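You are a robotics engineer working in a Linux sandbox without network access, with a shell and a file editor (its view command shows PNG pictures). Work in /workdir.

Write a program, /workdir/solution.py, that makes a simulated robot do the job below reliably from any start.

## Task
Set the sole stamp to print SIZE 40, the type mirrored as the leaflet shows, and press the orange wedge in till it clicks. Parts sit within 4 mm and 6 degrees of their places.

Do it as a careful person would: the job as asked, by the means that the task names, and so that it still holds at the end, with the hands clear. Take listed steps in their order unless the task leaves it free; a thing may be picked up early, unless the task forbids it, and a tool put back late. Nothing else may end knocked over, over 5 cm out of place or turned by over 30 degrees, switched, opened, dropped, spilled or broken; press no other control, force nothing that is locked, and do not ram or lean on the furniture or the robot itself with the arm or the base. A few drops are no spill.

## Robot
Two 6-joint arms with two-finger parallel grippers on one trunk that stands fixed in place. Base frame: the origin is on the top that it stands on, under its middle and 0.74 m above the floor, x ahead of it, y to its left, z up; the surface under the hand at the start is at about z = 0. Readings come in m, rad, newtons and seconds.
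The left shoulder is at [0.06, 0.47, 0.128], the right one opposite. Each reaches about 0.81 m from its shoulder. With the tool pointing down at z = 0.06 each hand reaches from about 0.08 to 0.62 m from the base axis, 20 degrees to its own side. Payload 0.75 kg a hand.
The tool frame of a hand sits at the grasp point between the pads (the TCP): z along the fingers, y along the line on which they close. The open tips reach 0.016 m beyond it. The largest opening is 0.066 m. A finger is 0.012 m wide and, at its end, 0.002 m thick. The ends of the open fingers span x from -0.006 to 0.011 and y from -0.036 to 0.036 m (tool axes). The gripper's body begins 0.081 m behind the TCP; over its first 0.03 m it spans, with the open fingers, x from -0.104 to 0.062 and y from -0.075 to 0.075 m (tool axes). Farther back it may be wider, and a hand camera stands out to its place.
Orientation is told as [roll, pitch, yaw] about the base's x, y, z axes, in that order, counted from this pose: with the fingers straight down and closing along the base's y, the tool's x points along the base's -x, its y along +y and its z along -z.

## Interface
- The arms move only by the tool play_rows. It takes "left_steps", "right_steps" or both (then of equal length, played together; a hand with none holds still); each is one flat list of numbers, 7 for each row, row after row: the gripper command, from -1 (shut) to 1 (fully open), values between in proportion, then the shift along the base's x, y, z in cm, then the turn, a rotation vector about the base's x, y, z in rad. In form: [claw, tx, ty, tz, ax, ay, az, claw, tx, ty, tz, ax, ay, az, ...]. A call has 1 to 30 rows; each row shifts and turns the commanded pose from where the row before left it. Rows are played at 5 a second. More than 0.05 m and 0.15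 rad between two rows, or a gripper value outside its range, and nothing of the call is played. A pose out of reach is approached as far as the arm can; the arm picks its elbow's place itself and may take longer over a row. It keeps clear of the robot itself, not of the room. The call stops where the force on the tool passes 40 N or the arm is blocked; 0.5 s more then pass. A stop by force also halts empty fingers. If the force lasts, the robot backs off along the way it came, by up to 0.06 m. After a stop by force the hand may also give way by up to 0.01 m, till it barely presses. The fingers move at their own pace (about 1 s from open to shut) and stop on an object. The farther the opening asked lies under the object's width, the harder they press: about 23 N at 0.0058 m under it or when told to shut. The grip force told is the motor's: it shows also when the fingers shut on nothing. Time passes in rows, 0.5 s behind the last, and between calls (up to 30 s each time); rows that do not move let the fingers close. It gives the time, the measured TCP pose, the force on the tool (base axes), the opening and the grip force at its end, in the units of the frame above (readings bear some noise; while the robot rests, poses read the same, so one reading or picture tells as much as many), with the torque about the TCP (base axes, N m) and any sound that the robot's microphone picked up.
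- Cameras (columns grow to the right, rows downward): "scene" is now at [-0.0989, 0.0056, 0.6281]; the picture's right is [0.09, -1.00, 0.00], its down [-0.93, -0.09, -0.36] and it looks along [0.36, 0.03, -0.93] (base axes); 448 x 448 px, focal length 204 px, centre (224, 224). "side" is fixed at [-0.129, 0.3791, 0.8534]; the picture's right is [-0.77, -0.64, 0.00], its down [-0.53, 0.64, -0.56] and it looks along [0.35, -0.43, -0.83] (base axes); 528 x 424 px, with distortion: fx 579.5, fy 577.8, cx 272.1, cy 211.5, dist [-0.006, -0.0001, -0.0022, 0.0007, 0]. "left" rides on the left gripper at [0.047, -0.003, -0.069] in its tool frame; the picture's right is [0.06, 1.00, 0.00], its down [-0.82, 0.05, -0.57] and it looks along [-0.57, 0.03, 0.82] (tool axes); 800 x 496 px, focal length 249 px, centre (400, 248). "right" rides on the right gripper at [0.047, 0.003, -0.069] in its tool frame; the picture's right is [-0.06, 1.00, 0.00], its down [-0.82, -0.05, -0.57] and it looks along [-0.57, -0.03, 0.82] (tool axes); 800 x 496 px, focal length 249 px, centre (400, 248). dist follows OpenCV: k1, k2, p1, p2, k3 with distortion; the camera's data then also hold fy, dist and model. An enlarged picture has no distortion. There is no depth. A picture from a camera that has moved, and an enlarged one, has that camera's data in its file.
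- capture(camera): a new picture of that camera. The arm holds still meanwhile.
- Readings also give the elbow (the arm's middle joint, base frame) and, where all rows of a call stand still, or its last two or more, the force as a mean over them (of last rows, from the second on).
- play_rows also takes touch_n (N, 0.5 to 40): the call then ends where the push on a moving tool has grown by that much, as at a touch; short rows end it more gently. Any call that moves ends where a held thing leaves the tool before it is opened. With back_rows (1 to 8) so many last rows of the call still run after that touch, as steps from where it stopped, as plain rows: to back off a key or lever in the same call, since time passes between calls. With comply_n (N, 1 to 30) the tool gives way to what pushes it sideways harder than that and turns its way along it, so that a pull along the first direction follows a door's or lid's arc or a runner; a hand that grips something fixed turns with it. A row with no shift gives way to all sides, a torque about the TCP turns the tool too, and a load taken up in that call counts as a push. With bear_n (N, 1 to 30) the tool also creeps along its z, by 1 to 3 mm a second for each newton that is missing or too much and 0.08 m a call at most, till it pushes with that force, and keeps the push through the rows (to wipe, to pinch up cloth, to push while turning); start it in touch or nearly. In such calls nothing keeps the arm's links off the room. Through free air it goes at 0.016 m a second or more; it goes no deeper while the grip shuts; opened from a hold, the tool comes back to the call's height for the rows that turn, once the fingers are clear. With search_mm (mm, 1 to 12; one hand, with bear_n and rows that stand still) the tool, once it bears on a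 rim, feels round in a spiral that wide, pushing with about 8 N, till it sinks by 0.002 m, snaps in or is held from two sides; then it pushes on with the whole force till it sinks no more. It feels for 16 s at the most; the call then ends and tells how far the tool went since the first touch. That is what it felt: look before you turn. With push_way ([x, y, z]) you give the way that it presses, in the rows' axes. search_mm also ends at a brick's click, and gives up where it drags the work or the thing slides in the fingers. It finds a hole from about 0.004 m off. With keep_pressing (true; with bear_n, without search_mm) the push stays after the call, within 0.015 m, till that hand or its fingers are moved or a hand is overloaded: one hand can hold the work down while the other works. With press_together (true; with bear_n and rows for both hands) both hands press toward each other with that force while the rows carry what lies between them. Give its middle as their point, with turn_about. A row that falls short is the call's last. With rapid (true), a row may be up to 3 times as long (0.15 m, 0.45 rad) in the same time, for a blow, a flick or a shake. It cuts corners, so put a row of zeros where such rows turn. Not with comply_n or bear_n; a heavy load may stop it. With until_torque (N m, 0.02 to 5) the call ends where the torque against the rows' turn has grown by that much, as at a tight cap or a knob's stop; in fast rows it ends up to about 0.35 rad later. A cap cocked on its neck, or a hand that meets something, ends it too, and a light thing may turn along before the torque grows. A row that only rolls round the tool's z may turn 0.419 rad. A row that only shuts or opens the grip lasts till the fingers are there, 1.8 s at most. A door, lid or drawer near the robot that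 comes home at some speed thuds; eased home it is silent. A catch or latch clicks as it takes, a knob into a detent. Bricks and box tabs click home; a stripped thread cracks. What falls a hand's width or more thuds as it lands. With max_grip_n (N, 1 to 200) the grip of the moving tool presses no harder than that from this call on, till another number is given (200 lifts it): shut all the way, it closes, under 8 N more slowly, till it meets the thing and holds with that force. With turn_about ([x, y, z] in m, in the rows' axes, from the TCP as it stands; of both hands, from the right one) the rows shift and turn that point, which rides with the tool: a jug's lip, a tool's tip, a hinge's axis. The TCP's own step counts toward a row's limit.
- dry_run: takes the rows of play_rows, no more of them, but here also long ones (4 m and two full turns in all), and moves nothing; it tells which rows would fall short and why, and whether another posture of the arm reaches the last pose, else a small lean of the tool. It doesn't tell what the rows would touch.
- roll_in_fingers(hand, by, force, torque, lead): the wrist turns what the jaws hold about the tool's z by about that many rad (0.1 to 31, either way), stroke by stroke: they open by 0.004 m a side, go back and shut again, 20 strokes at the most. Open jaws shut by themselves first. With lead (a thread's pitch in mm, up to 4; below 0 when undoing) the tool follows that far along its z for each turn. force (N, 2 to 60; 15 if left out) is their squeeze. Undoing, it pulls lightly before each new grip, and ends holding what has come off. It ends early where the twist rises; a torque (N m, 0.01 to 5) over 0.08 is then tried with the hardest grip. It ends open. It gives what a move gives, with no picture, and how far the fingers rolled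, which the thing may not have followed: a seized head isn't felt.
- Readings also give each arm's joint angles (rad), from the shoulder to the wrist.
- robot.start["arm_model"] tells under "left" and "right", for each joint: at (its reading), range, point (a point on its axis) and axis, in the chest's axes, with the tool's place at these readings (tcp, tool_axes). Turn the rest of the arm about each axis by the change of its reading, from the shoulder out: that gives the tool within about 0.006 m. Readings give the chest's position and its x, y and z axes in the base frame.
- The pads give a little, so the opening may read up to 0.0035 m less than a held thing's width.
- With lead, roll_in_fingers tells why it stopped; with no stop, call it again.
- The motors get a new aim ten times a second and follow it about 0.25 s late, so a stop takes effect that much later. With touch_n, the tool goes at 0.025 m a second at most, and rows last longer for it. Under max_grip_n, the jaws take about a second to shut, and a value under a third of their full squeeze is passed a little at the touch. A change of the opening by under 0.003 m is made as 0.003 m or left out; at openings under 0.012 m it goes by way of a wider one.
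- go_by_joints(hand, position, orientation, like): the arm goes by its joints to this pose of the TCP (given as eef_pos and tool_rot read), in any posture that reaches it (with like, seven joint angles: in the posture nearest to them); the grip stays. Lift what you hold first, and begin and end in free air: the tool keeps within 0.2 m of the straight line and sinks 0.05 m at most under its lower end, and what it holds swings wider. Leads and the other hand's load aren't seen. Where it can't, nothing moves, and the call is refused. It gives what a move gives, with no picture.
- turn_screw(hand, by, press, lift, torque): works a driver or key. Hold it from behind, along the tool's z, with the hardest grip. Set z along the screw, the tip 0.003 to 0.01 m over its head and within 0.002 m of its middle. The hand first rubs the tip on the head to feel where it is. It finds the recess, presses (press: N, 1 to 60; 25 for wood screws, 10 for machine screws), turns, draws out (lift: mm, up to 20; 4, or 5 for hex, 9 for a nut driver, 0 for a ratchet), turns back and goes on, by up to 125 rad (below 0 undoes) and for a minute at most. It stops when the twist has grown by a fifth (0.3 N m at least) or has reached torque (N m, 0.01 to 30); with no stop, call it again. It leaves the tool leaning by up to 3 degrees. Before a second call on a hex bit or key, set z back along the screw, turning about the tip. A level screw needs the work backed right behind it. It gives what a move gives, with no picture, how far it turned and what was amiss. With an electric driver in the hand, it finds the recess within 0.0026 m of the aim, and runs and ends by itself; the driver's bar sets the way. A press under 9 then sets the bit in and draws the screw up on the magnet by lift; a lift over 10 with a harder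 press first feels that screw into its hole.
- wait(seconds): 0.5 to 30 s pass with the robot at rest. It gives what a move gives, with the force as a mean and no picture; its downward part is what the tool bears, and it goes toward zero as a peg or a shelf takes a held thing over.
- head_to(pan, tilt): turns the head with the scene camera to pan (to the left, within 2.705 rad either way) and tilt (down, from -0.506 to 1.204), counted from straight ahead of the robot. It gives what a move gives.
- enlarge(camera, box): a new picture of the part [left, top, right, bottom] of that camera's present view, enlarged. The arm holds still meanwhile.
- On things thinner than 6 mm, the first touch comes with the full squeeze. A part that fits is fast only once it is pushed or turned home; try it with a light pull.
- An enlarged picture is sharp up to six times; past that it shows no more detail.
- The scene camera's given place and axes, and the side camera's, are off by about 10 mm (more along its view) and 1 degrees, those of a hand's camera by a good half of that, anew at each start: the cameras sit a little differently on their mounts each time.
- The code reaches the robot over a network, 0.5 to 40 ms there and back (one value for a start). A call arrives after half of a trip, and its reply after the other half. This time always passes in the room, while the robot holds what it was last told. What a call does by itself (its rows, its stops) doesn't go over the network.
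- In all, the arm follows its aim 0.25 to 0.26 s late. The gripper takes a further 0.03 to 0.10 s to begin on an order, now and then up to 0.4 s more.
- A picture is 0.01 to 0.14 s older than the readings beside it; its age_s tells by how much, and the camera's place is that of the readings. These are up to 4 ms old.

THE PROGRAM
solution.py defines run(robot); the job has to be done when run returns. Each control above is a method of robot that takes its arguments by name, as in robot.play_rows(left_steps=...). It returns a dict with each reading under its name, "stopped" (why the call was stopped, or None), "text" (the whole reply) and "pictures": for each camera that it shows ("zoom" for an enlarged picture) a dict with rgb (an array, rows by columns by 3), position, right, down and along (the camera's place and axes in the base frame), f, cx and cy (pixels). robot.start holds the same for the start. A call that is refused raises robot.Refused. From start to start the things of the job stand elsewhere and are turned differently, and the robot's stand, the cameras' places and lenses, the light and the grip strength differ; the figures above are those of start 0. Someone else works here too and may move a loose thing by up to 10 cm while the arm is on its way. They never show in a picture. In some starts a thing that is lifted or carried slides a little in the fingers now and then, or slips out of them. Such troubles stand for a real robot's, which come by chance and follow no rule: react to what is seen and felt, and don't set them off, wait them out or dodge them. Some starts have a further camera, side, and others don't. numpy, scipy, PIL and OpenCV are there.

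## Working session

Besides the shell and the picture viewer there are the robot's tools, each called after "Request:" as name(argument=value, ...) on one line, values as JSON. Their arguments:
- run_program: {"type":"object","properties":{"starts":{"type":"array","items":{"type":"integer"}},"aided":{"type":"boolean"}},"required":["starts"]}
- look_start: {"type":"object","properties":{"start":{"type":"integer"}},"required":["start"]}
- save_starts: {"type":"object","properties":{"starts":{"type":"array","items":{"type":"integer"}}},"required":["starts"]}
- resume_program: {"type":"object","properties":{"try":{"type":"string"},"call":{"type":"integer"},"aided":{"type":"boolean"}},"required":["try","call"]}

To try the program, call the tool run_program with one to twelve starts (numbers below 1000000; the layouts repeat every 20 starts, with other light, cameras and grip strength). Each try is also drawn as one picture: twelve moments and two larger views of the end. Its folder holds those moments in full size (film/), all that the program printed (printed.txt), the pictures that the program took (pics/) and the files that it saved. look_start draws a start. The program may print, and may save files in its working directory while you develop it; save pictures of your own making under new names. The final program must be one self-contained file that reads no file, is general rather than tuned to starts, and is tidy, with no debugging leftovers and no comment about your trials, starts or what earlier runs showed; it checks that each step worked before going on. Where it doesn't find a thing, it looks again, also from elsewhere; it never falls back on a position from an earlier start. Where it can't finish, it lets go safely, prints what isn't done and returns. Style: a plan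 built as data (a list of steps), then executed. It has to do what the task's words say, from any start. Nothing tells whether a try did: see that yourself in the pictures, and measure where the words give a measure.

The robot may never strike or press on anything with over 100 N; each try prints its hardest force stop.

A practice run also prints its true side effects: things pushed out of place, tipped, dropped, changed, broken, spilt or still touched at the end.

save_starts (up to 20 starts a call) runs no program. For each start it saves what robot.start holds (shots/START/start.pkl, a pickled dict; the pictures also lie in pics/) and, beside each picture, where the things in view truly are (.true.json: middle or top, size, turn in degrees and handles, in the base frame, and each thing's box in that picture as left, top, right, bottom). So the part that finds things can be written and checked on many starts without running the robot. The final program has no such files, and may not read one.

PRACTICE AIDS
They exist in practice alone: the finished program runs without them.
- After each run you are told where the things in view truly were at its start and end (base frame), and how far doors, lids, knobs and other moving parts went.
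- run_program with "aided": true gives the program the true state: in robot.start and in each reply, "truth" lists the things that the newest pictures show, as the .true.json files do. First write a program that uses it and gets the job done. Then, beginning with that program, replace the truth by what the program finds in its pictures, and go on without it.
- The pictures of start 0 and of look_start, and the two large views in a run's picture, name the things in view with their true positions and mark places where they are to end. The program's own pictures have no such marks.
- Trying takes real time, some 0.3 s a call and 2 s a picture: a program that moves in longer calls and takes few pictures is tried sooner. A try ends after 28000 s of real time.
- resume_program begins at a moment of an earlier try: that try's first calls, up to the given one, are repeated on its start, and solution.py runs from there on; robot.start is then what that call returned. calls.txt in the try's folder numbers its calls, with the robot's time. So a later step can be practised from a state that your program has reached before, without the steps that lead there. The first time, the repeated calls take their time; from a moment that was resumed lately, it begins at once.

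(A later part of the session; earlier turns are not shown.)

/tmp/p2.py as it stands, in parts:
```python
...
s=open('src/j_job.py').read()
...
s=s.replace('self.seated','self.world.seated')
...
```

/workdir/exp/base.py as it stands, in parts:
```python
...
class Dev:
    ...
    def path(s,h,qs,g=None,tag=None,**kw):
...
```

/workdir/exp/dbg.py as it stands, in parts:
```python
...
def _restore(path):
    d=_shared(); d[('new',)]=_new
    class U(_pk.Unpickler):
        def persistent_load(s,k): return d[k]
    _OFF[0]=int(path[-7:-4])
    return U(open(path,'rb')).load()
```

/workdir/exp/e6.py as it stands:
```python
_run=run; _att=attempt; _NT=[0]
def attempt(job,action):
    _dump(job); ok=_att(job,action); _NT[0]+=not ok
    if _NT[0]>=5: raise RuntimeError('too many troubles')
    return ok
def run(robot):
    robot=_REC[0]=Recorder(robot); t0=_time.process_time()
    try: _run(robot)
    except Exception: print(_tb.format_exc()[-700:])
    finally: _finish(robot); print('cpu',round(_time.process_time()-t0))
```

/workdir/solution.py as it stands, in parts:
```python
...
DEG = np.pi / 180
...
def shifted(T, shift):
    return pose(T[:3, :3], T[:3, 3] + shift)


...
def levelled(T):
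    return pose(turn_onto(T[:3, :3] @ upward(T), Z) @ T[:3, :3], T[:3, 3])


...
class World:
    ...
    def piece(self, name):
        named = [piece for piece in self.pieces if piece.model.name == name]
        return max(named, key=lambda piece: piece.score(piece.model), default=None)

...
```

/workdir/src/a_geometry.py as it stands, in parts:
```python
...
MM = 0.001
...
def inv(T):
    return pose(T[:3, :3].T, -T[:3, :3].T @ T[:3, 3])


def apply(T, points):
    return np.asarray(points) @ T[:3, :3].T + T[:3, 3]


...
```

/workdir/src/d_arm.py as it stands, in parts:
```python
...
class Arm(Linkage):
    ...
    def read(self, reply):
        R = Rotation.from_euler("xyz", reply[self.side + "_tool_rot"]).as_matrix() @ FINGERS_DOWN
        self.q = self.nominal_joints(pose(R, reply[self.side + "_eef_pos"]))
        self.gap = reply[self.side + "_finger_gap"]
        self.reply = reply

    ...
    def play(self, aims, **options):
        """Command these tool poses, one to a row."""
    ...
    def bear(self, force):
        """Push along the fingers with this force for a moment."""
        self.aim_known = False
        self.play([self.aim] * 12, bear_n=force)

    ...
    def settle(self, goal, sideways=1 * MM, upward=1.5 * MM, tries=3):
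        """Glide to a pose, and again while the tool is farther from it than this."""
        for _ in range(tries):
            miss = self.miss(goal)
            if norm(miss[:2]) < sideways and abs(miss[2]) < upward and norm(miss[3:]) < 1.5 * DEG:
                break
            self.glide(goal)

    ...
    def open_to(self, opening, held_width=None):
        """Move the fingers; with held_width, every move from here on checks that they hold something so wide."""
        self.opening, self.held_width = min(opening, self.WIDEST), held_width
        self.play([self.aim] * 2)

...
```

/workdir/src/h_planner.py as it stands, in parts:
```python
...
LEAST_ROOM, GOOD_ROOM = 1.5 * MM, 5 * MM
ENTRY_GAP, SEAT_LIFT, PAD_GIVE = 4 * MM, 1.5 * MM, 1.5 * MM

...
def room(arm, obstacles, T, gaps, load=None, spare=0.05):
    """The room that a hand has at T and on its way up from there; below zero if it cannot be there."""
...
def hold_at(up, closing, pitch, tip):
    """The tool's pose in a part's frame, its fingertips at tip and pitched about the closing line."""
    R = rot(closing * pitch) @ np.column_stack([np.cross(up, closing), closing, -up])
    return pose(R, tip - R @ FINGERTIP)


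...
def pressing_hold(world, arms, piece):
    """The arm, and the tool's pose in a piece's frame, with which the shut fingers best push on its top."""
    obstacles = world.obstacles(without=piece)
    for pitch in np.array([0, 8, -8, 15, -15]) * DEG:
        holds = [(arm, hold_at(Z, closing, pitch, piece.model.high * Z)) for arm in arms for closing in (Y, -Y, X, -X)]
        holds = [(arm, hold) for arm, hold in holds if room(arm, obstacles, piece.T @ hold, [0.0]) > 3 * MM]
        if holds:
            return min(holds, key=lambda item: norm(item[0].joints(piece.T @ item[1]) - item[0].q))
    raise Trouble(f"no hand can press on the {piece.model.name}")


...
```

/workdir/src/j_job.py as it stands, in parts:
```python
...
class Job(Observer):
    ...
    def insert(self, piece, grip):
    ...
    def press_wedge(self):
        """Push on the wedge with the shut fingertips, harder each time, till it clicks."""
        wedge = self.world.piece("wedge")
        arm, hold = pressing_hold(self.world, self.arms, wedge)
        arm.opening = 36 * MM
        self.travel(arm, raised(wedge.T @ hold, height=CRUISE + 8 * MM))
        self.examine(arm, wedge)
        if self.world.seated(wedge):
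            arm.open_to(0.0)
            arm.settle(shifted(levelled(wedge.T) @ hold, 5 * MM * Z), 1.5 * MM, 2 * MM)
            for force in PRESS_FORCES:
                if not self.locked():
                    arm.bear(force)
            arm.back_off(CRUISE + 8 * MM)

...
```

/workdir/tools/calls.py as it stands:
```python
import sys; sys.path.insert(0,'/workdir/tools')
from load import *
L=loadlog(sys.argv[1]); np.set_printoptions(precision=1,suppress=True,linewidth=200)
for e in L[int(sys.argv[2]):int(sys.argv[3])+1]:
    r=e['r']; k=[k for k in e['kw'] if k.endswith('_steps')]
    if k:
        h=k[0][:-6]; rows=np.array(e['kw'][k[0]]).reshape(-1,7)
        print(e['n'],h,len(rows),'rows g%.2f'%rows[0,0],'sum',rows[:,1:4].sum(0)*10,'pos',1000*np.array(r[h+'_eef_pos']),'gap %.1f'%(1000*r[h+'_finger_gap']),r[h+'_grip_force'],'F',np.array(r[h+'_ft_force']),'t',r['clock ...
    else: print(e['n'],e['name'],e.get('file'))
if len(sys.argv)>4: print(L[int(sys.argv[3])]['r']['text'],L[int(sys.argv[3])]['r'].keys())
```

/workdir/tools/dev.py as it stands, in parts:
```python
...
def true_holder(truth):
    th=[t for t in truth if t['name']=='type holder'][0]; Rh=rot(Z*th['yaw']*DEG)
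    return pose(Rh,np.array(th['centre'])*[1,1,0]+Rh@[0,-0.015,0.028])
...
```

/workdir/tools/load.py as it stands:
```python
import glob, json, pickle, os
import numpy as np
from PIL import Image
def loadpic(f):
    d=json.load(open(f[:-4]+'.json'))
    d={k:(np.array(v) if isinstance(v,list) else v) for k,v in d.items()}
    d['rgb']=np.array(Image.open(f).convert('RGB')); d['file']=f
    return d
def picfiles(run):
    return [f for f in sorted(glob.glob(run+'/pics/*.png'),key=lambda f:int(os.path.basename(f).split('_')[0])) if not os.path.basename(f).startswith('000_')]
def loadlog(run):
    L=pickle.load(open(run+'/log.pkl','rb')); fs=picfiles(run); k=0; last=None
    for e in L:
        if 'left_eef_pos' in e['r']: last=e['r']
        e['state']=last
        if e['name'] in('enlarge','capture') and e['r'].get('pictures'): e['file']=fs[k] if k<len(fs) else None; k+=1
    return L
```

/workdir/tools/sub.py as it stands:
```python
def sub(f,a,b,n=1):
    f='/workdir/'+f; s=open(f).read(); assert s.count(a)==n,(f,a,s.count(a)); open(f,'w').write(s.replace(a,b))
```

```bash
cd /workdir && grep -n "HEARD\|bear" runs/013_*/trace.txt runs/009_*/trace.txt runs/010_start1/trace.txt | cut -c1-200; cat runs/013_start23/printed.txt; python3 - <<'E'
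import sys; sys.path.insert(0,'tools')
from load import *
for run,ns in (('runs/013_start23',(307,309,319,329,339,347)),):
    L=loadlog(run)
    for n in ns:
        for t in L[n]['r'].get('truth') or []:
            if t['name'].split(' (')[0][:8] in ('lock wed','letter s','type hol','figure n') : print(n,{k:v for k,v in t.items() if k not in('box',)})
E
```

```text
runs/013_start23/trace.txt:244:[312]   bear 12 [141.9  94.7  67.5] [-1.3, 1.9, 15.2] clicks 0
runs/013_start23/trace.txt:245:[313]   bear 18 [141.8  94.4  67.5] [-0.9, 1.8, 20.7] clicks 0
runs/013_start23/trace.txt:246:[314]   bear 24 [141.8  94.2  67.6] [-1.1, 4.5, 27.1] clicks 0
runs/013_start23/trace.txt:247:[315]   bear 30 [141.7  93.9  67.7] [-1.1, 7.6, 32.6] clicks 0
runs/013_start23/trace.txt:252:[322]   bear 12 [142.8  95.3  67.6] [-1.6, 2.5, 14.7] clicks 0
runs/013_start23/trace.txt:253:[323]   bear 18 [142.8  95.1  67.6] [-1.8, 3.4, 21.0] clicks 0
runs/013_start23/trace.txt:254:[324]   bear 24 [142.8  94.9  67.5] [-2.1, 5.5, 28.2] clicks 0
runs/013_start23/trace.txt:255:[325]   bear 30 [142.8  94.6  67.8] [-3.1, 8.0, 32.8] clicks 0
runs/013_start23/trace.txt:260:[332]   bear 12 [142.6  95.5  67.5] [-1.2, 3.8, 15.5] clicks 0
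runs/013_start23/trace.txt:261:[333]   bear 18 [142.6  95.3  67.6] [-2.1, 1.6, 19.9] clicks 0
runs/013_start23/trace.txt:262:[334]   bear 24 [142.6  95.   67.6] [-2.5, 4.7, 28.3] clicks 0
runs/013_start23/trace.txt:263:[335]   bear 30 [142.8  94.5  67.6] [-2.2, 7.3, 32.7] clicks 0
runs/013_start23/trace.txt:268:[342]   bear 12 [141.8  94.2  67.6] [-0.7, -0.9, 15.9] clicks 0
runs/013_start23/trace.txt:269:[343]   bear 18 [141.7  94.   67.6] [-0.8, 2.0, 19.2] clicks 0
runs/013_start23/trace.txt:270:[344]   bear 24 [141.7  93.7  67.6] [-3.3, 3.8, 27.5] clicks 0
runs/013_start23/trace.txt:271:[345]   bear 30 [141.5  93.4  67.4] [-1.9, 5.8, 34.6] clicks 0
runs/013_start25/trace.txt:235:[299]   HEARD ['heard: snap']
runs/013_start25/trace.txt:236:[299]   bear 12 [195.3  46.   67.6] [-0.2, -0.3, 14.7] clicks 1
runs/013_start27/trace.txt:264:[332]   bear 12 [278.5 107.   67.6] [-0.6, 0.4, 15.7] clicks 0
runs/013_start27/trace.txt:265:[333]   bear 18 [278.4 106.7  67.6] [-0.9, 2.8, 20.0] clicks 0
runs/013_start27/trace.txt:266:[334]   bear 24 [278.4 106.6  67.6] [-2.3, 5.8, 26.1] clicks 0
runs/013_start27/trace.txt:267:[335]   bear 30 [278.7 106.4  67.7] [-4.4, 8.3, 33.5] clicks 0
runs/013_start27/trace.txt:272:[342]   HEARD ['heard: snap']
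runs/013_start27/trace.txt:273:[342]   bear 12 [278.8 108.9  67. ] [-2.7, 3.1, 15.7] clicks 1
runs/013_start28/trace.txt:231:[284]   HEARD ['heard: snap']
runs/013_start28/trace.txt:232:[284]   bear 12 [364.7  99.7  67.6] [-2.1, 1.5, 14.8] clicks 1
runs/010_start1/trace.txt:240:[288]   bear 12 [250.8 -49.8  67.7] [1.2, -1.7, 13.0] clicks 0
runs/010_start1/trace.txt:241:[289]   HEARD ['heard: snap']
runs/010_start1/trace.txt:242:[289]   bear 18 [250.8 -49.4  66.7] [-1.4, 2.7, 19.0] clicks 1
Trouble: the left fingers do not hold their load as they should
Not done: press the wedge in till it clicks; check the locked row
cpu 115
307 {'name': 'type holder', 'centre': [0.194, 0.082, 0.014], 'size': [0.17, 0.094, 0.028], 'yaw': 177.0, 'tilt': 0, 'foot_top_z': [0.0, 0.028]}
307 {'name': 'letter s type', 'centre': [0.161, 0.098, 0.029], 'size': [0.016, 0.022, 0.026], 'yaw': -2.0, 'tilt': 0, 'foot_top_z': [0.016, 0.042]}
307 {'name': 'figure nought type', 'centre': [0.248, 0.094, 0.029], 'size': [0.015, 0.022, 0.026], 'yaw': -3.0, 'tilt': 0, 'foot_top_z': [0.016, 0.042]}
307 {'name': 'lock wedge', 'centre': [0.143, 0.099, 0.034], 'size': [0.016, 0.022, 0.034], 'yaw': 177.0, 'tilt': 0, 'foot_top_z': [0.017, 0.051]}
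309 {'name': 'type holder', 'centre': [0.194, 0.082, 0.014], 'size': [0.17, 0.094, 0.028], 'yaw': 177.0, 'tilt': 0, 'foot_top_z': [0.0, 0.028]}
309 {'name': 'letter s type', 'centre': [0.161, 0.098, 0.029], 'size': [0.016, 0.022, 0.026], 'yaw': -2.0, 'tilt': 0, 'foot_top_z': [0.016, 0.042]}
309 {'name': 'figure nought type', 'centre': [0.248, 0.094, 0.029], 'size': [0.015, 0.022, 0.026], 'yaw': -3.0, 'tilt': 0, 'foot_top_z': [0.016, 0.042]}
309 {'name': 'lock wedge', 'centre': [0.143, 0.099, 0.034], 'size': [0.016, 0.022, 0.034], 'yaw': 177.0, 'tilt': 0, 'foot_top_z': [0.017, 0.051]}
319 {'name': 'type holder', 'centre': [0.194, 0.082, 0.014], 'size': [0.17, 0.094, 0.028], 'yaw': 177.0, 'tilt': 0, 'foot_top_z': [0.0, 0.028]}
319 {'name': 'letter s type', 'centre': [0.161, 0.098, 0.029], 'size': [0.016, 0.022, 0.026], 'yaw': -2.0, 'tilt': 0, 'foot_top_z': [0.016, 0.042]}
319 {'name': 'figure nought type', 'centre': [0.248, 0.094, 0.029], 'size': [0.015, 0.022, 0.026], 'yaw': -3.0, 'tilt': 0, 'foot_top_z': [0.016, 0.042]}
319 {'name': 'lock wedge', 'centre': [0.143, 0.099, 0.034], 'size': [0.016, 0.022, 0.034], 'yaw': 177.0, 'tilt': 0, 'foot_top_z': [0.017, 0.051]}
329 {'name': 'type holder', 'centre': [0.194, 0.082, 0.014], 'size': [0.17, 0.094, 0.028], 'yaw': 177.0, 'tilt': 0, 'foot_top_z': [0.0, 0.028]}
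329 {'name': 'letter s type', 'centre': [0.161, 0.098, 0.029], 'size': [0.016, 0.022, 0.026], 'yaw': -2.0, 'tilt': 0, 'foot_top_z': [0.016, 0.042]}
329 {'name': 'figure nought type', 'centre': [0.248, 0.094, 0.029], 'size': [0.015, 0.022, 0.026], 'yaw': -3.0, 'tilt': 0, 'foot_top_z': [0.016, 0.042]}
329 {'name': 'lock wedge', 'centre': [0.143, 0.099, 0.034], 'size': [0.016, 0.022, 0.034], 'yaw': 177.0, 'tilt': 0, 'foot_top_z': [0.017, 0.051]}
339 {'name': 'type holder', 'centre': [0.194, 0.082, 0.014], 'size': [0.17, 0.094, 0.028], 'yaw': 177.0, 'tilt': 0, 'foot_top_z': [0.0, 0.028]}
339 {'name': 'letter s type', 'centre': [0.161, 0.098, 0.029], 'size': [0.016, 0.022, 0.026], 'yaw': -2.0, 'tilt': 0, 'foot_top_z': [0.016, 0.042]}
339 {'name': 'figure nought type', 'centre': [0.248, 0.094, 0.029], 'size': [0.015, 0.022, 0.026], 'yaw': -3.0, 'tilt': 0, 'foot_top_z': [0.016, 0.042]}
339 {'name': 'lock wedge', 'centre': [0.143, 0.099, 0.034], 'size': [0.016, 0.022, 0.034], 'yaw': 177.0, 'tilt': 0, 'foot_top_z': [0.017, 0.051]}
347 {'name': 'type holder', 'centre': [0.194, 0.081, 0.014], 'size': [0.17, 0.094, 0.028], 'yaw': 177.0, 'tilt': 0, 'foot_top_z': [0.0, 0.028]}
347 {'name': 'letter s type', 'centre': [0.161, 0.098, 0.029], 'size': [0.016, 0.022, 0.026], 'yaw': -2.0, 'tilt': 0, 'foot_top_z': [0.016, 0.042]}
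347 {'name': 'figure nought type', 'centre': [0.248, 0.094, 0.029], 'size': [0.015, 0.022, 0.026], 'yaw': -3.0, 'tilt': 0, 'foot_top_z': [0.016, 0.042]}
347 {'name': 'lock wedge', 'centre': [0.143, 0.099, 0.034], 'size': [0.016, 0.022, 0.034], 'yaw': 178.0, 'tilt': 0, 'foot_top_z': [0.017, 0.051]}
```

View /workdir/runs/013_start23/film.png

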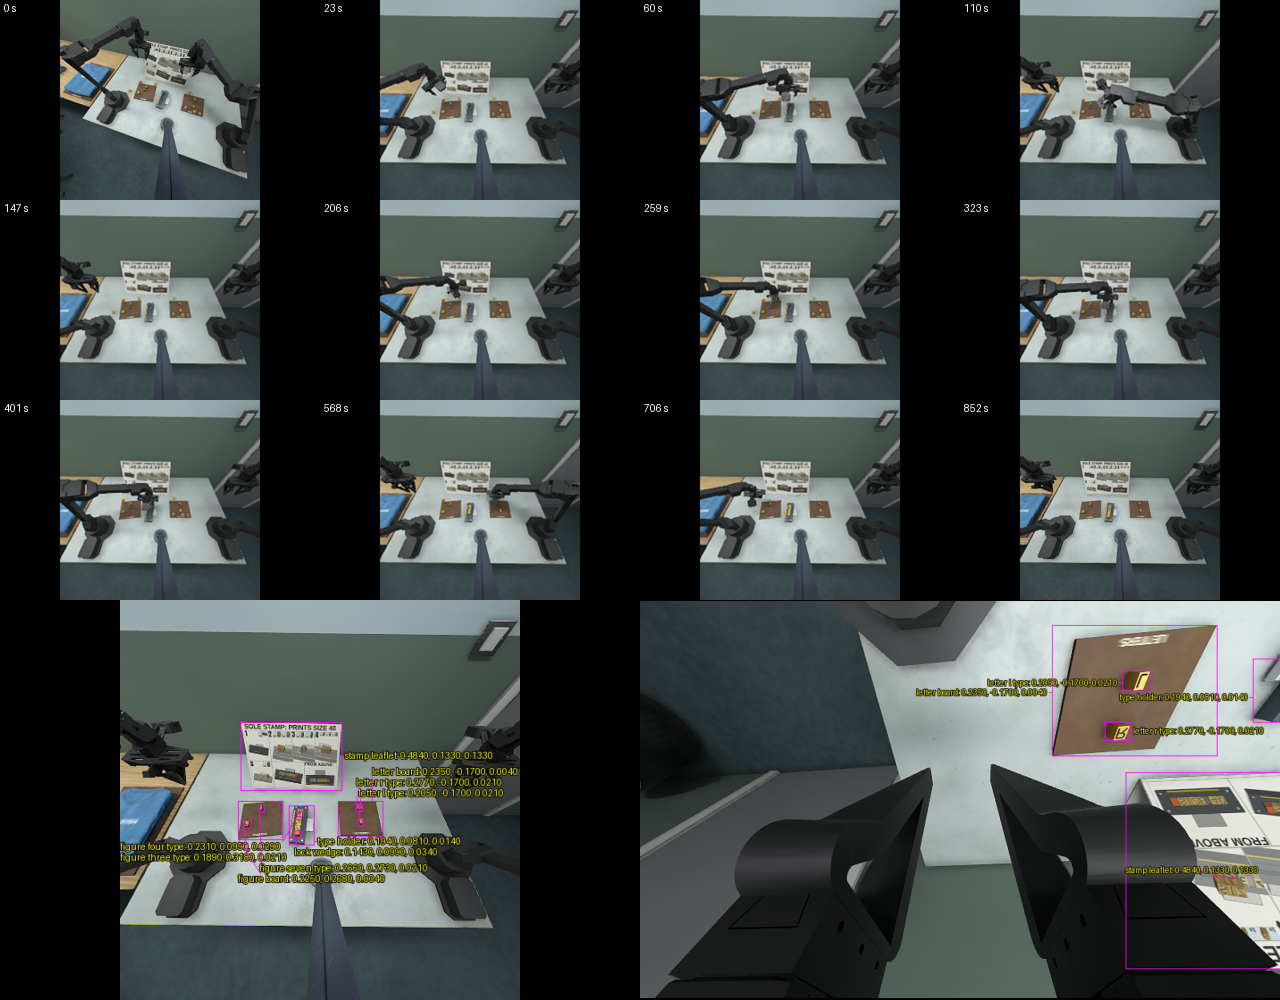

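```bash
cd /workdir && cat > /tmp/w.py <<'E'
exec(open('/workdir/tools/dev.py').read())
for run in ('009_start2','009_start6','010_start1','013_start23','013_start25','013_start27','013_start28'):
    L=loadlog('runs/'+run)
    last=None; prev=None
    print(run)
    for i,e in enumerate(L):
        tr=e['r'].get('truth') if 'r' in e and e['r'] else None
        if tr:
            w=[t for t in tr if t['name']=='lock wedge']; h=[t for t in tr if t['name']=='type holder']
            if w and h:
                H=true_holder(tr); s=[t for t in tr if t['name'].startswith('letter s')]
                last=(apply(inv(H),w[0]['centre'])/MM,w[0]['yaw']-h[0]['yaw'],w[0]['tilt'],apply(inv(H),s[0]['centre'])/MM if s else None)
                if prev: print('      after',last); prev=None
        if e['kw'].get('bear_n'):
            side=[k for k in e['kw'] if k.endswith('_steps')][0][:-6]
            r=e['r']; 
            if e['kw']['bear_n']==12: print('   before',last)
            print('   ',i,side,e['kw']['bear_n'],'heard' in r['text'],np.array(r[side+'_eef_pos'])*1000,r[side+'_tool_rot'],r[side+'_ft_force'],r[side+'_ft_torque'])
            prev=True
E
python3 /tmp/w.py
```

```text
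009_start2
    234 left 6 False [202.   63.1  66.9] [0.064, -0.004, 1.658] [0.0, -2.0, 8.0] [-0.02, -0.1, 0.07]
      after (array([52.,  0.,  5.]), -180.0, 1, array([33.,  0.,  1.]))
   before (array([52.,  0.,  5.]), -180.0, 1, array([33.,  0.,  1.]))
    235 left 12 True [201.7  63.1  66. ] [0.064, 0.0, 1.658] [-1.2, 0.7, 14.4] [0.21, 0.02, 0.09]
      after (array([52.,  0.,  5.]), -180.0, 1, array([33.,  0.,  1.]))
    236 left 20 False [201.8  63.2  65.9] [0.063, 0.007, 1.658] [-1.5, 4.2, 23.0] [0.37, 0.08, 0.06]
      after (array([52.,  0.,  5.]), -180.0, 1, array([33.,  0.,  1.]))
    237 left 30 False [201.9  63.2  65.7] [0.061, 0.012, 1.656] [-2.0, 8.3, 33.1] [0.51, 0.15, 0.07]
      after (array([52.,  0.,  5.]), -180.0, 0, array([33.,  0.,  1.]))
009_start6
    275 left 6 False [311.6  62.2  66.2] [-0.026, -0.028, 1.471] [0.3, -0.8, 7.3] [-0.03, -0.02, -0.04]
      after (array([51.92, -0.66,  5.  ]), -180.0, 2, array([33.71,  0.44,  1.  ]))
   before (array([51.92, -0.66,  5.  ]), -180.0, 2, array([33.71,  0.44,  1.  ]))
    276 left 12 True [310.9  62.4  65.5] [-0.026, -0.026, 1.471] [-0.4, 1.8, 12.9] [0.15, 0.11, -0.03]
      after (array([51.92, -0.66,  5.  ]), -180.0, 2, array([33.71,  0.44,  1.  ]))
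    277 left 20 False [310.9  62.4  65.5] [-0.031, -0.021, 1.471] [-3.0, 4.6, 21.5] [0.28, 0.21, 0.02]
      after (array([51.92, -0.66,  5.  ]), -180.0, 2, array([33.71,  0.44,  1.  ]))
    278 left 30 False [311.   62.3  65.4] [-0.035, -0.016, 1.471] [-4.5, 7.6, 33.4] [0.42, 0.37, -0.02]
      after (array([51.82,  0.34,  5.  ]), -180.0, 0, array([33.71,  0.44,  1.  ]))
010_start1
   before (array([52.81,  0.44,  6.  ]), 180.0, 4, array([33.81, -0.55,  1.  ]))
    288 left 12 False [254.5 -42.2  64.2] [-0.052, -0.037, 1.417] [1.2, -1.7, 13.0] [0.17, 0.13, -0.05]
      after (array([51.82,  0.34,  5.  ]), 180.0, 3, array([33.81, -0.55,  1.  ]))
    289 left 18 True [254.5 -41.8  63.2] [-0.054, -0.032, 1.417] [-1.4, 2.7, 19.0] [0.31, 0.18, -0.07]
      after (array([51.92, -0.66,  5.  ]), 180.0, 0, array([33.81, -0.55,  1.  ]))
013_start23
   before (array([51.77,  1.69,  6.  ]), 0.0, 6, array([33.79,  0.75,  1.  ]))
    312 left 12 False [140.1  97.6  68.1] [0.008, 0.0, -3.142] [-1.3, 1.9, 15.2] [0.16, 0.0, -0.01]
      after (array([51.77,  1.69,  6.  ]), 0.0, 6, array([33.79,  0.75,  1.  ]))
    313 left 18 False [140.   97.3  68.1] [0.01, 0.0, -3.142] [-0.9, 1.8, 20.7] [0.27, 0.01, 0.0]
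      after (array([51.77,  1.69,  6.  ]), 0.0, 7, array([33.79,  0.75,  1.  ]))
    314 left 24 False [140.   97.1  68.1] [0.016, 0.002, -3.142] [-1.1, 4.5, 27.1] [0.36, 0.02, 0.0]
      after (array([51.77,  1.69,  6.  ]), 0.0, 8, array([33.79,  0.75,  1.  ]))
    315 left 30 False [139.9  96.8  68.2] [0.017, 0.002, 3.142] [-1.1, 7.6, 32.6] [0.37, 0.02, 0.02]
      after (array([51.82,  0.69,  6.  ]), 0.0, 0, array([33.79,  0.75,  1.  ]))
   before (array([51.77,  1.69,  6.  ]), 0.0, 6, array([33.79,  0.75,  1.  ]))
    322 left 12 False [141.   98.2  68.2] [0.002, 0.002, -3.136] [-1.6, 2.5, 14.7] [0.2, -0.05, -0.1]
      after (array([51.77,  1.69,  6.  ]), 0.0, 6, array([33.79,  0.75,  1.  ]))
    323 left 18 False [141.   98.   68.2] [0.004, 0.002, -3.134] [-1.8, 3.4, 21.0] [0.29, 0.0, -0.08]
      after (array([51.77,  1.69,  6.  ]), 0.0, 7, array([33.79,  0.75,  1.  ]))
    324 left 24 False [141.   97.8  68.1] [0.009, 0.002, -3.134] [-2.1, 5.5, 28.2] [0.36, 0.0, -0.06]
      after (array([51.77,  1.69,  6.  ]), 0.0, 7, array([33.79,  0.75,  1.  ]))
    325 left 30 False [141.   97.5  68.4] [0.012, 0.004, -3.135] [-3.1, 8.0, 32.8] [0.41, 0.01, -0.06]
      after (array([51.82,  0.69,  6.  ]), 0.0, 0, array([33.79,  0.75,  1.  ]))
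   before (array([51.77,  1.69,  6.  ]), 0.0, 5, array([33.79,  0.75,  1.  ]))
    332 left 12 False [140.8  98.4  68.1] [0.007, 0.002, -3.128] [-1.2, 3.8, 15.5] [0.14, -0.01, -0.11]
      after (array([51.77,  1.69,  6.  ]), 0.0, 6, array([33.79,  0.75,  1.  ]))
    333 left 18 False [140.8  98.2  68.2] [0.011, 0.002, -3.128] [-2.1, 1.6, 19.9] [0.29, 0.0, -0.05]
      after (array([51.77,  1.69,  6.  ]), 0.0, 7, array([33.79,  0.75,  1.  ]))
    334 left 24 False [140.8  97.9  68.1] [0.014, 0.002, -3.128] [-2.5, 4.7, 28.3] [0.36, 0.0, -0.07]
      after (array([50.77,  1.64,  6.  ]), 0.0, 7, array([33.79,  0.75,  1.  ]))
    335 left 30 False [141.   97.4  68.1] [0.016, 0.002, -3.128] [-2.2, 7.3, 32.7] [0.45, 0.01, -0.07]
      after (array([51.82,  0.69,  6.  ]), 0.0, 0, array([33.79,  0.75,  1.  ]))
   before (array([50.77,  1.64,  6.  ]), 0.0, 6, array([33.79,  0.75,  1.  ]))
    342 left 12 False [140.   97.1  68.2] [0.002, -0.002, -3.126] [-0.7, -0.9, 15.9] [0.18, -0.06, 0.02]
      after (array([51.77,  1.69,  6.  ]), 0.0, 6, array([33.79,  0.75,  1.  ]))
    343 left 18 False [139.9  96.9  68.2] [0.005, 0.0, -3.126] [-0.8, 2.0, 19.2] [0.17, -0.03, 0.02]
      after (array([50.77,  1.64,  6.  ]), 0.0, 7, array([33.79,  0.75,  1.  ]))
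    344 left 24 False [139.9  96.6  68.2] [0.009, 0.0, -3.126] [-3.3, 3.8, 27.5] [0.37, 0.01, 0.08]
      after (array([50.82,  0.64,  6.  ]), 0.0, 8, array([33.84, -0.25,  1.  ]))
    345 left 30 False [139.7  96.3  68. ] [0.014, 0.0, -3.126] [-1.9, 5.8, 34.6] [0.45, 0.01, 0.04]
      after (array([51.87, -0.31,  6.  ]), 1.0, 0, array([33.84, -0.25,  1.  ]))
013_start25
   before (array([51.17,  1.06,  5.  ]), -180.0, 1, array([34.18,  0.79,  1.  ]))
    299 left 12 True [191.9  45.7  69.9] [0.049, -0.028, 2.644] [-0.2, -0.3, 14.7] [0.26, 0.02, 0.01]
      after (array([51.66,  0.19,  5.  ]), -180.0, 0, array([34.18,  0.79,  1.  ]))
013_start27
   before (array([51.53,  0.79,  6.  ]), 0.0, 6, array([34.54,  0.2 ,  1.  ]))
    332 left 12 False [277.4 111.6  67.4] [0.014, -0.031, -3.134] [-0.6, 0.4, 15.7] [0.2, 0.03, -0.05]
      after (array([51.53,  0.79,  6.  ]), 0.0, 6, array([34.54,  0.2 ,  1.  ]))
    333 left 18 False [277.4 111.4  67.3] [0.019, -0.028, -3.134] [-0.9, 2.8, 20.0] [0.19, 0.1, -0.12]
      after (array([51.53,  0.79,  6.  ]), 0.0, 7, array([34.54,  0.2 ,  1.  ]))
    334 left 24 False [277.4 111.3  67.3] [0.021, -0.026, -3.134] [-2.3, 5.8, 26.1] [0.32, 0.16, -0.1]
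      after (array([51.53,  0.79,  6.  ]), 0.0, 7, array([34.54,  0.2 ,  1.  ]))
    335 left 30 False [277.7 111.1  67.4] [0.024, -0.025, -3.135] [-4.4, 8.3, 33.5] [0.42, 0.22, -0.08]
      after (array([52.56, -0.17,  6.  ]), 1.0, 0, array([34.54,  0.2 ,  1.  ]))
   before (array([52.53,  0.82,  5.  ]), 0.0, 2, array([34.54,  0.2 ,  1.  ]))
    342 left 12 True [277.7 113.5  66.8] [0.012, -0.04, -3.131] [-2.7, 3.1, 15.7] [0.23, 0.08, 0.08]
      after (array([52.56, -0.17,  5.  ]), 0.0, 0, array([34.54,  0.2 ,  1.  ]))
013_start28
   before (array([51.71, -0.69,  5.  ]), -180.0, 2, array([33.68, -0.83,  1.  ]))
    284 left 12 True [359.3 105.4  67.3] [0.075, 0.004, 1.986] [-2.1, 1.5, 14.8] [0.25, 0.06, 0.02]
      after (array([51.71, -0.69,  5.  ]), -180.0, 0, array([33.68, -0.83,  1.  ]))
```

```bash
cd /workdir && cat exp/rec.py; sed -n 1,30p exp/e7.py; sed -n 305,312p runs/013_start23/calls.txt | cut -c1-200; grep -n "PLAN wedge\|^\[32[0-9]\]" runs/013_start27/trace.txt | cut -c1-150; ls runs/013_start27/state*
```

```text
import pickle as _pickle
class Recorder:
    def __init__(s,robot):
        s._r=robot; s.start=robot.start; s.Refused=robot.Refused; s.log=[]; s.tag=None; s._add('start',{},robot.start)
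    def _add(s,name,kw,r):
        d={k:v for k,v in r.items() if k!='pictures'}
        d['pictures']={c:{k:v for k,v in p.items() if k!='rgb'} for c,p in r.get('pictures',{}).items()}
        s.log.append(dict(n=len(s.log),name=name,kw=kw,r=d,tag=s.tag))
    def __getattr__(s,name):
        f=getattr(s._r,name)
        def call(**kw):
            r=f(**kw); s._add(name,kw,r); return r
        return call
    def save(s,**extra):
        _pickle.dump(s.log,open('log.pkl','wb'))
        if extra: _pickle.dump(extra,open('extra.pkl','wb'))
def run(robot):
    import pickle
    arm=Arm(robot,'left'); out=[]
    def dry(aims,g):
        rows=[]; prev=arm.aim
        for a in aims:
            s=difference(a,prev); rows+=[g,*(100*s[:3]),*s[3:]]; prev=a
        try: t=robot.dry_run(left_steps=[float(v) for v in rows])['text']
        except robot.Refused as e: t='REF '+str(e)
        out.append((aims,g,t))
    rng=np.random.default_rng(0)
    for k in range(700):
        own=k%2==0
        centre=np.array([0.06,0.47,0]) if own else np.array([0.0,0,0])
        b=rng.uniform(-110,20)*DEG if own else rng.uniform(-30,100)*DEG
        z=rng.choice([0.02,0.03,0.05,0.08,0.12,0.18,0.25])
        yaw=rng.uniform(-180,180)*DEG; pitch=rng.choice([0,0,0,20,-20,40,-45])*DEG
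        R=rot(Z*yaw)@FINGERS_DOWN@turn(1,pitch)
        aims=[pose(R,centre+Z*z+rot(Z*b)@X*r) for r in np.arange(0.27,0.0,-0.01)]
        aims=list(itertools.takewhile(lambda T:arm.joints(T,0.0) is not None,aims))
        if len(aims)<6: continue
        q=arm.joints(aims[0]); lead=[arm.frames(arm.q+(q-arm.q)*s)[1] for s in (0.33,0.66)]
        dry(lead+aims,float(rng.choice([-1,0,1])))
    pickle.dump(out,open('dry.pkl','wb')); print(len(out))
305 762.9 s play_rows
306 764.6 s play_rows
307 764.6 s enlarge
308 766.5 s play_rows
309 766.5 s enlarge
310 768.4 s play_rows
311 769.7 s play_rows
312 772.6 s play_rows
226:[282] PLAN wedge left down [320. 264.  16.] up[1 0 0] lean0.0 hd-169.5 pitch 0 tip [-2.   0.   5.5] open 36 cost 0.0
236:[295] PLAN wedge left down [320. 264.  25.] up[0 0 1] lean0.0 hd112.9 pitch 46 tip [0.  0.  5.5] open 36 cost 1.3
246:[311] PLAN wedge left slot pitch 0 tip [0. 0. 7.] open 36 cost 0.0
252:[321]   load [ 0.7 -0.1 -1.4 -3.1 14.9 -7.6] gap 20.8 ERR[ 0.7 -0.3  0.1] tilt 1/1
253:[321]   holder moved [ 0.8  0.2 -0.   1.3 -0.1  2. ]
254:[322]   settled [-0.6 -0.3 -0.1 -1.  -1.3  0.4]
255:[323]   load [ 0.   0.  -0.   1.9  1.5 -3.4] gap 20.8 ERR[ 1.4  0.1 -0.2] tilt 1/1
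256:[323]   holder moved [-0.3  0.3 -0.3 -1.4  1.   0.4]
257:[323]   settled [-0.3 -0.6  0.2  2.3 -3.9  3.3]
258:[324]   contact glide miss [-0.3 -0.5  0.2 -2.7  1.9  2.9] F [-0.4 -1.1  3.3]
259:[325]   gap 31.9 asked 32 force 0.1
260:[327]   holder moved [ 0.3 -0.3  0.2 -2.   0.4 -1.1]
261:[329]   holder moved [-0.1  0.2  0.2 -2.4 -1.6 -0.6]
runs/013_start27/state_000.pkl
runs/013_start27/state_037.pkl
runs/013_start27/state_061.pkl
runs/013_start27/state_080.pkl
runs/013_start27/state_103.pkl
runs/013_start27/state_118.pkl
runs/013_start27/state_138.pkl
runs/013_start27/state_151.pkl
runs/013_start27/state_168.pkl
runs/013_start27/state_189.pkl
runs/013_start27/state_201.pkl
runs/013_start27/state_211.pkl
runs/013_start27/state_230.pkl
runs/013_start27/state_246.pkl
runs/013_start27/state_261.pkl
runs/013_start27/state_280.pkl
runs/013_start27/state_282.pkl
runs/013_start27/state_295.pkl
runs/013_start27/state_311.pkl
runs/013_start27/state_327.pkl
runs/013_start27/state_337.pkl
runs/013_start27/state_344.pkl
runs/013_start27/state_348.pkl
```

```bash
cd /workdir && python3 - <<'E'
import sys; sys.path.insert(0,'tools')
from sub import sub
sub('src/j_job.py','''        """Push on the wedge with the shut fingertips, harder each time, till it clicks."""''','''        """Push on the wedge, harder each time, till it clicks; the fingertips stand apart to keep it upright."""''')
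sub('src/j_job.py','''            arm.open_to(0.0)
            arm.settle(shifted(levelled(wedge.T) @ hold, 5 * MM * Z), 1.5 * MM, 2 * MM)''','''            arm.open_to(PRESS_GAP)
            arm.settle(shifted(levelled(wedge.T) @ hold, 4 * MM * Z), 1 * MM, 2 * MM)''')
sub('src/h_planner.py','''ENTRY_GAP, SEAT_LIFT, PAD_GIVE = 4 * MM, 1.5 * MM, 1.5 * MM''','''ENTRY_GAP, SEAT_LIFT, PAD_GIVE, PRESS_GAP = 4 * MM, 1.5 * MM, 1.5 * MM, 14 * MM''')
sub('src/h_planner.py','''with which the shut fingers best push on its top."""''','''with which the fingertips best push on its top."""''')
sub('src/h_planner.py','''np.array([0, 8, -8, 15, -15]) * DEG:
        holds = [(arm, hold_at(Z, closing, pitch, piece.model.high * Z)) for arm in arms for closing in (Y, -Y, X, -X)]
        holds = [(arm, hold) for arm, hold in holds if room(arm, obstacles, piece.T @ hold, [0.0]) > 3 * MM]''','''np.array([0, 8, -8, 15, -15, 30, -30]) * DEG:
        holds = [(arm, hold_at(Z, closing, pitch, piece.model.high * Z)) for arm in arms for closing in (Y, -Y)]
        holds = [(arm, hold) for arm, hold in holds if room(arm, obstacles, piece.T @ hold, [PRESS_GAP]) > 3 * MM]''')
sub('src/d_arm.py','''        """Push along the fingers with this force for a moment."""
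        self.aim_known = False
        self.play([self.aim] * 12, bear_n=force)''','''        """Push straight down with this force for a moment."""
        self.aim_known = False
        self.play([self.aim] * 12, bear_n=force, push_way=[0, 0, -1])''')
E
cat > tools/resume.sh <<'E'
#!/bin/sh
# usage: resume.sh RUN STATE  -> solution.py continuing from that dumped state
cd /workdir; cat src/*.py exp/rec.py exp/dbg.py exp/e6.py > solution.py
cat >> solution.py <<X
_JI=Job.__init__
def _ji(self,robot):
    self.__dict__.update(_restore('/workdir/runs/$1/state_$2.pkl').__dict__)
    for arm in self.arms:
        if arm.side+'_eef_pos' in robot.start: arm.read(robot.start)
Job.__init__=_ji
X
python3 -c "import solution" && wc -l solution.py
E
chmod +x tools/resume.sh; tools/resume.sh 013_start23 307; sed -n 1,3p runs/013_start23/calls.txt
```

```text
2255 solution.py
1 2.8 s play_rows
2 8.4 s play_rows
3 9.6 s head_to
```

Request:
resume_program(try="013_start23", call=307, aided=true)

```text
start 23: the program ran to its end; ended at 797 s after 12 calls; force stops 0; side effects: none; picture: runs/014_start23/film.png
truly, at the start (base frame, m): type holder middle [0.194, 0.082, 0.014], turned 177.0 degrees; letter z type middle [0.165, -0.181, 0.021], turned -159.0 degrees; letter s type middle [0.344, -0.13, 0.008], turned -35.0 degrees; letter e type middle [0.177, -0.108, 0.021], turned -110.0 degrees; letter i type middle [0.161, -0.225, 0.021], turned 131.0 degrees; figure four type middle [0.191, 0.406, 0.013], turned -178.0 degrees; figure nought type middle [0.339, 0.212, 0.008], turned -52.0 degrees; type spacer middle [0.234, 0.275, 0.02], turned 178.0 degrees; lock wedge middle [0.313, 0.356, 0.011], turned 7.0 degrees; letter r type middle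 [0.277, -0.17, 0.021], turned -90.0 degrees; stamp leaflet middle [0.484, 0.133, 0.133], turned -91.0 degrees; figure seven type middle [0.266, 0.273, 0.021], turned -83.0 degrees; letter board middle [0.235, -0.17, 0.004], turned -90.0 degrees; letter l type middle [0.205, -0.17, 0.021], turned -90.0 degrees; figure board middle [0.225, 0.268, 0.004], turned -83.0 degrees; figure three type middle [0.189, 0.318, 0.021], turned -83.0 degrees
truly, at the end (base frame, m): type holder middle [0.194, 0.082, 0.014], turned 177.0 degrees; letter z type middle [0.189, 0.097, 0.029], turned -3.0 degrees; letter s type middle [0.161, 0.098, 0.029], turned -2.0 degrees; letter e type middle [0.204, 0.096, 0.029], turned 177.0 degrees; letter i type middle [0.175, 0.097, 0.029], turned 178.0 degrees; figure four type middle [0.231, 0.095, 0.029], turned 177.0 degrees; figure nought type middle [0.248, 0.094, 0.029], turned -3.0 degrees; type spacer middle [0.216, 0.095, 0.028], turned -3.0 degrees; lock wedge middle [0.143, 0.099, 0.033], turned 177.0 degrees; figure three type middle [0.189, 0.318, 0.021], turned -83.0 degrees; figure seven type middle [0.266, 0.273, 0.021], turned -83.0 degrees; figure board middle [0.225, 0.268, 0.004], turned -83.0 degrees; letter l type middle [0.205, -0.17, 0.021], turned -90.0 degrees; letter r type middle [0.277, -0.17, 0.021], turned -90.0 degrees; letter board middle [0.235, -0.17, 0.004], turned -90.0 degrees; stamp leaflet middle [0.484, 0.133, 0.133], turned -91.0 degrees
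Done: the type is set and the wedge has clicked in.
cpu 2
```

```bash
cd /workdir && cat runs/014_start23/trace.txt | cut -c1-200; sed -i "s/for run in (.*):/for run in sys.argv[1:]:/" /tmp/w.py; cp /tmp/w.py tools/wedge.py; python3 tools/wedge.py 014_start23; python3 tools/calls.py runs/014_start23 5 5 text; tools/resume.sh 013_start27 327
```

```text
[309]   holder moved [ 0.  -0.1  0.1  1.8 -2.  -0.9]
[309]   kept wedge moved [ 0.   0.   0.1 -1.8  2.   1.7] ERR[ 3.1 -1.8 -0.9] tilt 0/0 inholder [ 3.2 -0.1  5.2] up[0 0 1] lean0.3 hd-0.5
[309]   kept Z moved [ 0.   0.   0.  -1.8  2.   0.4] ERR[ 3.6 -2.1  0.1] tilt 0/0 inholder [0.1 0.3 1. ] up[0 0 1] lean0.3 hd0.4
[309]   kept I moved [ 0.   0.   0.  -1.8  2.   0.7] ERR[ 3.5 -1.3  0.1] tilt 0/0 inholder [0.2 0.1 1.1] up[0 0 1] lean0.3 hd0.5
[309]   kept S moved [ 0.1  0.   0.1 -1.8  2.  -1.9] ERR[ 3.8 -1.8  0.1] tilt 0/0 inholder [0.5 0.1 1.1] up[0 0 1] lean0.3 hd-0.2
[310]   gap 13.8 asked 14 force 0.1
[311]   settled [ 0.1 -1.   0.2 -3.5 -1.7 -0.6]
[312]   HEARD ['heard: snap']
[312]   bear 12 [142.   96.3  66.8] [-1.2, 0.9, 15.7] clicks 1
[314]   back_off [145.6 100.8  89.8]
[314] CHECK ('0', '4', 'spacer', 'E', 'Z', 'I', 'S', 'wedge')
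[318]   holder moved [-0.2  0.8 -0.4 -7.2  4.1  1.6]
[318]   kept 0 moved [-0.1 -0.1  0.1  2.9 -2.3 -0.3] ERR[ 3.4 -1.2 -0.3] tilt 0/0 inholder [0.  0.7 1. ] up[0 0 1] lean0.7 hd-0.0
[318]   kept 4 moved [-0.2  0.1  0.1  2.9 -2.3  2.6] ERR[ 3.2 -1.1 -0.3] tilt 0/0 inholder [0.3 0.4 1. ] up[0 0 1] lean0.7 hd0.2
[318]   kept spacer moved [0. 0. 0. 0. 0. 0.] ERR[ 3.7 -0.6 -0.7] tilt 1/0 inholder [ 0.3  0.4 -0.4] up[0 0 1] lean0.4 hd-0.1
[318]   kept E moved [-0.2  0.   0.   2.9 -2.3 -0.7] ERR[ 3.8 -1.2 -0.3] tilt 0/0 inholder [0.2 0.5 1. ] up[0 0 1] lean0.7 hd0.1
[318]   kept Z moved [-0.2 -0.6 -0.   7.1 -4.1 -2.4] ERR[ 3.3 -1.9 -0.3] tilt 0/0 inholder [0.2 0.9 1. ] up[0 0 1] lean0.7 hd0.2
[318]   kept I moved [-0.1 -0.5 -0.1  7.2 -4.1  1.3] ERR[ 3.2 -1.1 -0.3] tilt 0/0 inholder [0.3 0.6 1. ] up[0 0 1] lean0.7 hd0.6
[318]   kept S moved [-0.1 -0.4 -0.1  7.2 -4.1  5.2] ERR[ 3.5 -1.4 -0.3] tilt 0/0 inholder [0.5 0.5 1. ] up[0 0 1] lean0.7 hd0.1
[318]   kept wedge moved [ 0.3 -0.3 -0.2  7.1 -4.1 -2. ] ERR[ 3.2 -1.4 -0.3] tilt 0/0 inholder [2.8 0.2 5. ] up[0 0 1] lean0.7 hd-0.6
014_start23
   before (array([51.82,  0.69,  5.  ]), 0.0, 0, array([33.79,  0.75,  1.  ]))
    5 left 12 True [140.2  99.2  67.4] [0.0, 0.0, -3.138] [-1.2, 0.9, 15.7] [0.34, -0.07, -0.04]
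      after (array([51.82,  0.69,  5.  ]), 0.0, 0, array([33.79,  0.75,  1.  ]))
5 left 12 rows g-0.58 sum [0. 0. 0.] pos [140.2  99.2  67.4] gap 14.4 1.6 F [-1.2  0.9 15.7] t 772.0  
clock: 772.0
left_eef_pos: [0.1402, 0.0992, 0.0674]
left_tool_rot: [0.0, 0.0, -3.138]
left_ft_force: [-1.2, 0.9, 15.7]
left_mean force: [-1.11, 1.37, 13.47]
left_ft_torque: [0.34, -0.07, -0.04]
left_finger_gap: 0.0144
left_grip_force: 1.6
left_joint angles: [1.358, 0.194, 0.0, 1.876, -0.002, 1.072, -1.78]
left_elbow: [0.085, 0.356, 0.411]
right_eef_pos: [0.2124, -0.4169, 0.2787]
right_tool_rot: [0.039, 0.021, -0.056]
right_ft_force: [0.4, 0.1, -0.1]
right_mean force: [0.17, -0.15, 0.1]
right_ft_torque: [-0.02, -0.03, 0.06]
right_finger_gap: 0.0322
right_grip_force: 0.1
right_joint angles: [0.281, -0.63, 0.0, 1.955, 0.045, 1.824, 0.347]
right_elbow: [-0.063, -0.506, 0.4059]
left joints allow a turn about the tool's z of: [1.222, -4.712]
chest position: [-0.0002, -0.0, 0.128]
chest axes: [[1.0, 0.0, 0.0001], [0.0, 1.0, 0.0001], [-0.0001, -0.0001, 1.0]]
head pan, tilt: [0.002, 1.002]
heard: snap dict_keys(['stopped', 'text', 'clock', 'left_eef_pos', 'left_tool_rot', 'left_ft_force', 'left_mean force', 'left_ft_torque', 'left_finger_gap', 'left_grip_force', 'left_joint angles', 'left_elbow', 'right_eef_pos', 'right_tool_rot', 'right_ft_force', 'right_mean force', 'right_ft_torque', 'right_finger_gap', 'right_grip_force', 'right_joint angles', 'right_elbow', "left joints allow a turn about the tool's z of", 'chest position', 'chest axes', 'head pan, tilt', 'heard', 'truth', 'pictures'])
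2255 solution.py
```

Request:
resume_program(try="013_start27", call=327, aided=true)

```text
start 27: the program ran to its end; ended at 868 s after 12 calls; force stops 0; side effects: none; picture: runs/015_start27/film.png
truly, at the start (base frame, m): type holder middle [0.334, 0.092, 0.014], turned 178.0 degrees; letter z type middle [0.273, -0.21, 0.021], turned 1.0 degrees; letter s type middle [0.447, -0.18, 0.008], turned -27.0 degrees; letter e type middle [0.258, -0.251, 0.021], turned -101.0 degrees; letter i type middle [0.381, -0.048, 0.006], turned -3.0 degrees; figure four type middle [0.262, 0.338, 0.021], turned 13.0 degrees; figure nought type middle [0.29, 0.199, 0.021], turned -22.0 degrees; type spacer middle [0.374, 0.391, 0.012], turned 13.0 degrees; lock wedge middle [0.335, 0.208, 0.016], turned 146.0 degrees; letter l type middle [0.305, -0.17, 0.021], turned -90.0 degrees; figure seven type middle [0.377, 0.27, 0.021], turned -90.0 degrees; figure three type middle [0.305, 0.324, 0.021], turned -90.0 degrees; letter r type middle [0.377, -0.17, 0.021], turned -90.0 degrees; figure board middle [0.335, 0.27, 0.004], turned -90.0 degrees; letter board middle [0.335, -0.17, 0.004], turned -90.0 degrees; stamp leaflet middle [0.602, 0.039, 0.133], turned -93.0 degrees
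truly, at the end (base frame, m): type holder middle [0.334, 0.092, 0.014], turned 178.0 degrees; letter z type middle [0.328, 0.108, 0.029], turned -2.0 degrees; letter s type middle [0.3, 0.108, 0.029], turned -2.0 degrees; letter e type middle [0.343, 0.107, 0.029], turned 178.0 degrees; letter i type middle [0.314, 0.108, 0.029], turned -2.0 degrees; figure four type middle [0.37, 0.106, 0.029], turned 178.0 degrees; figure nought type middle [0.387, 0.105, 0.029], turned -2.0 degrees; type spacer middle [0.355, 0.107, 0.028], turned 178.0 degrees; lock wedge middle [0.282, 0.109, 0.033], turned 178.0 degrees; figure three type middle [0.305, 0.324, 0.021], turned -90.0 degrees; figure board middle [0.335, 0.27, 0.004], turned -90.0 degrees; figure seven type middle [0.377, 0.27, 0.021], turned -90.0 degrees; letter l type middle [0.305, -0.17, 0.021], turned -90.0 degrees; letter board middle [0.335, -0.17, 0.004], turned -90.0 degrees; letter r type middle [0.377, -0.17, 0.021], turned -90.0 degrees
Done: the type is set and the wedge has clicked in.
cpu 2
```

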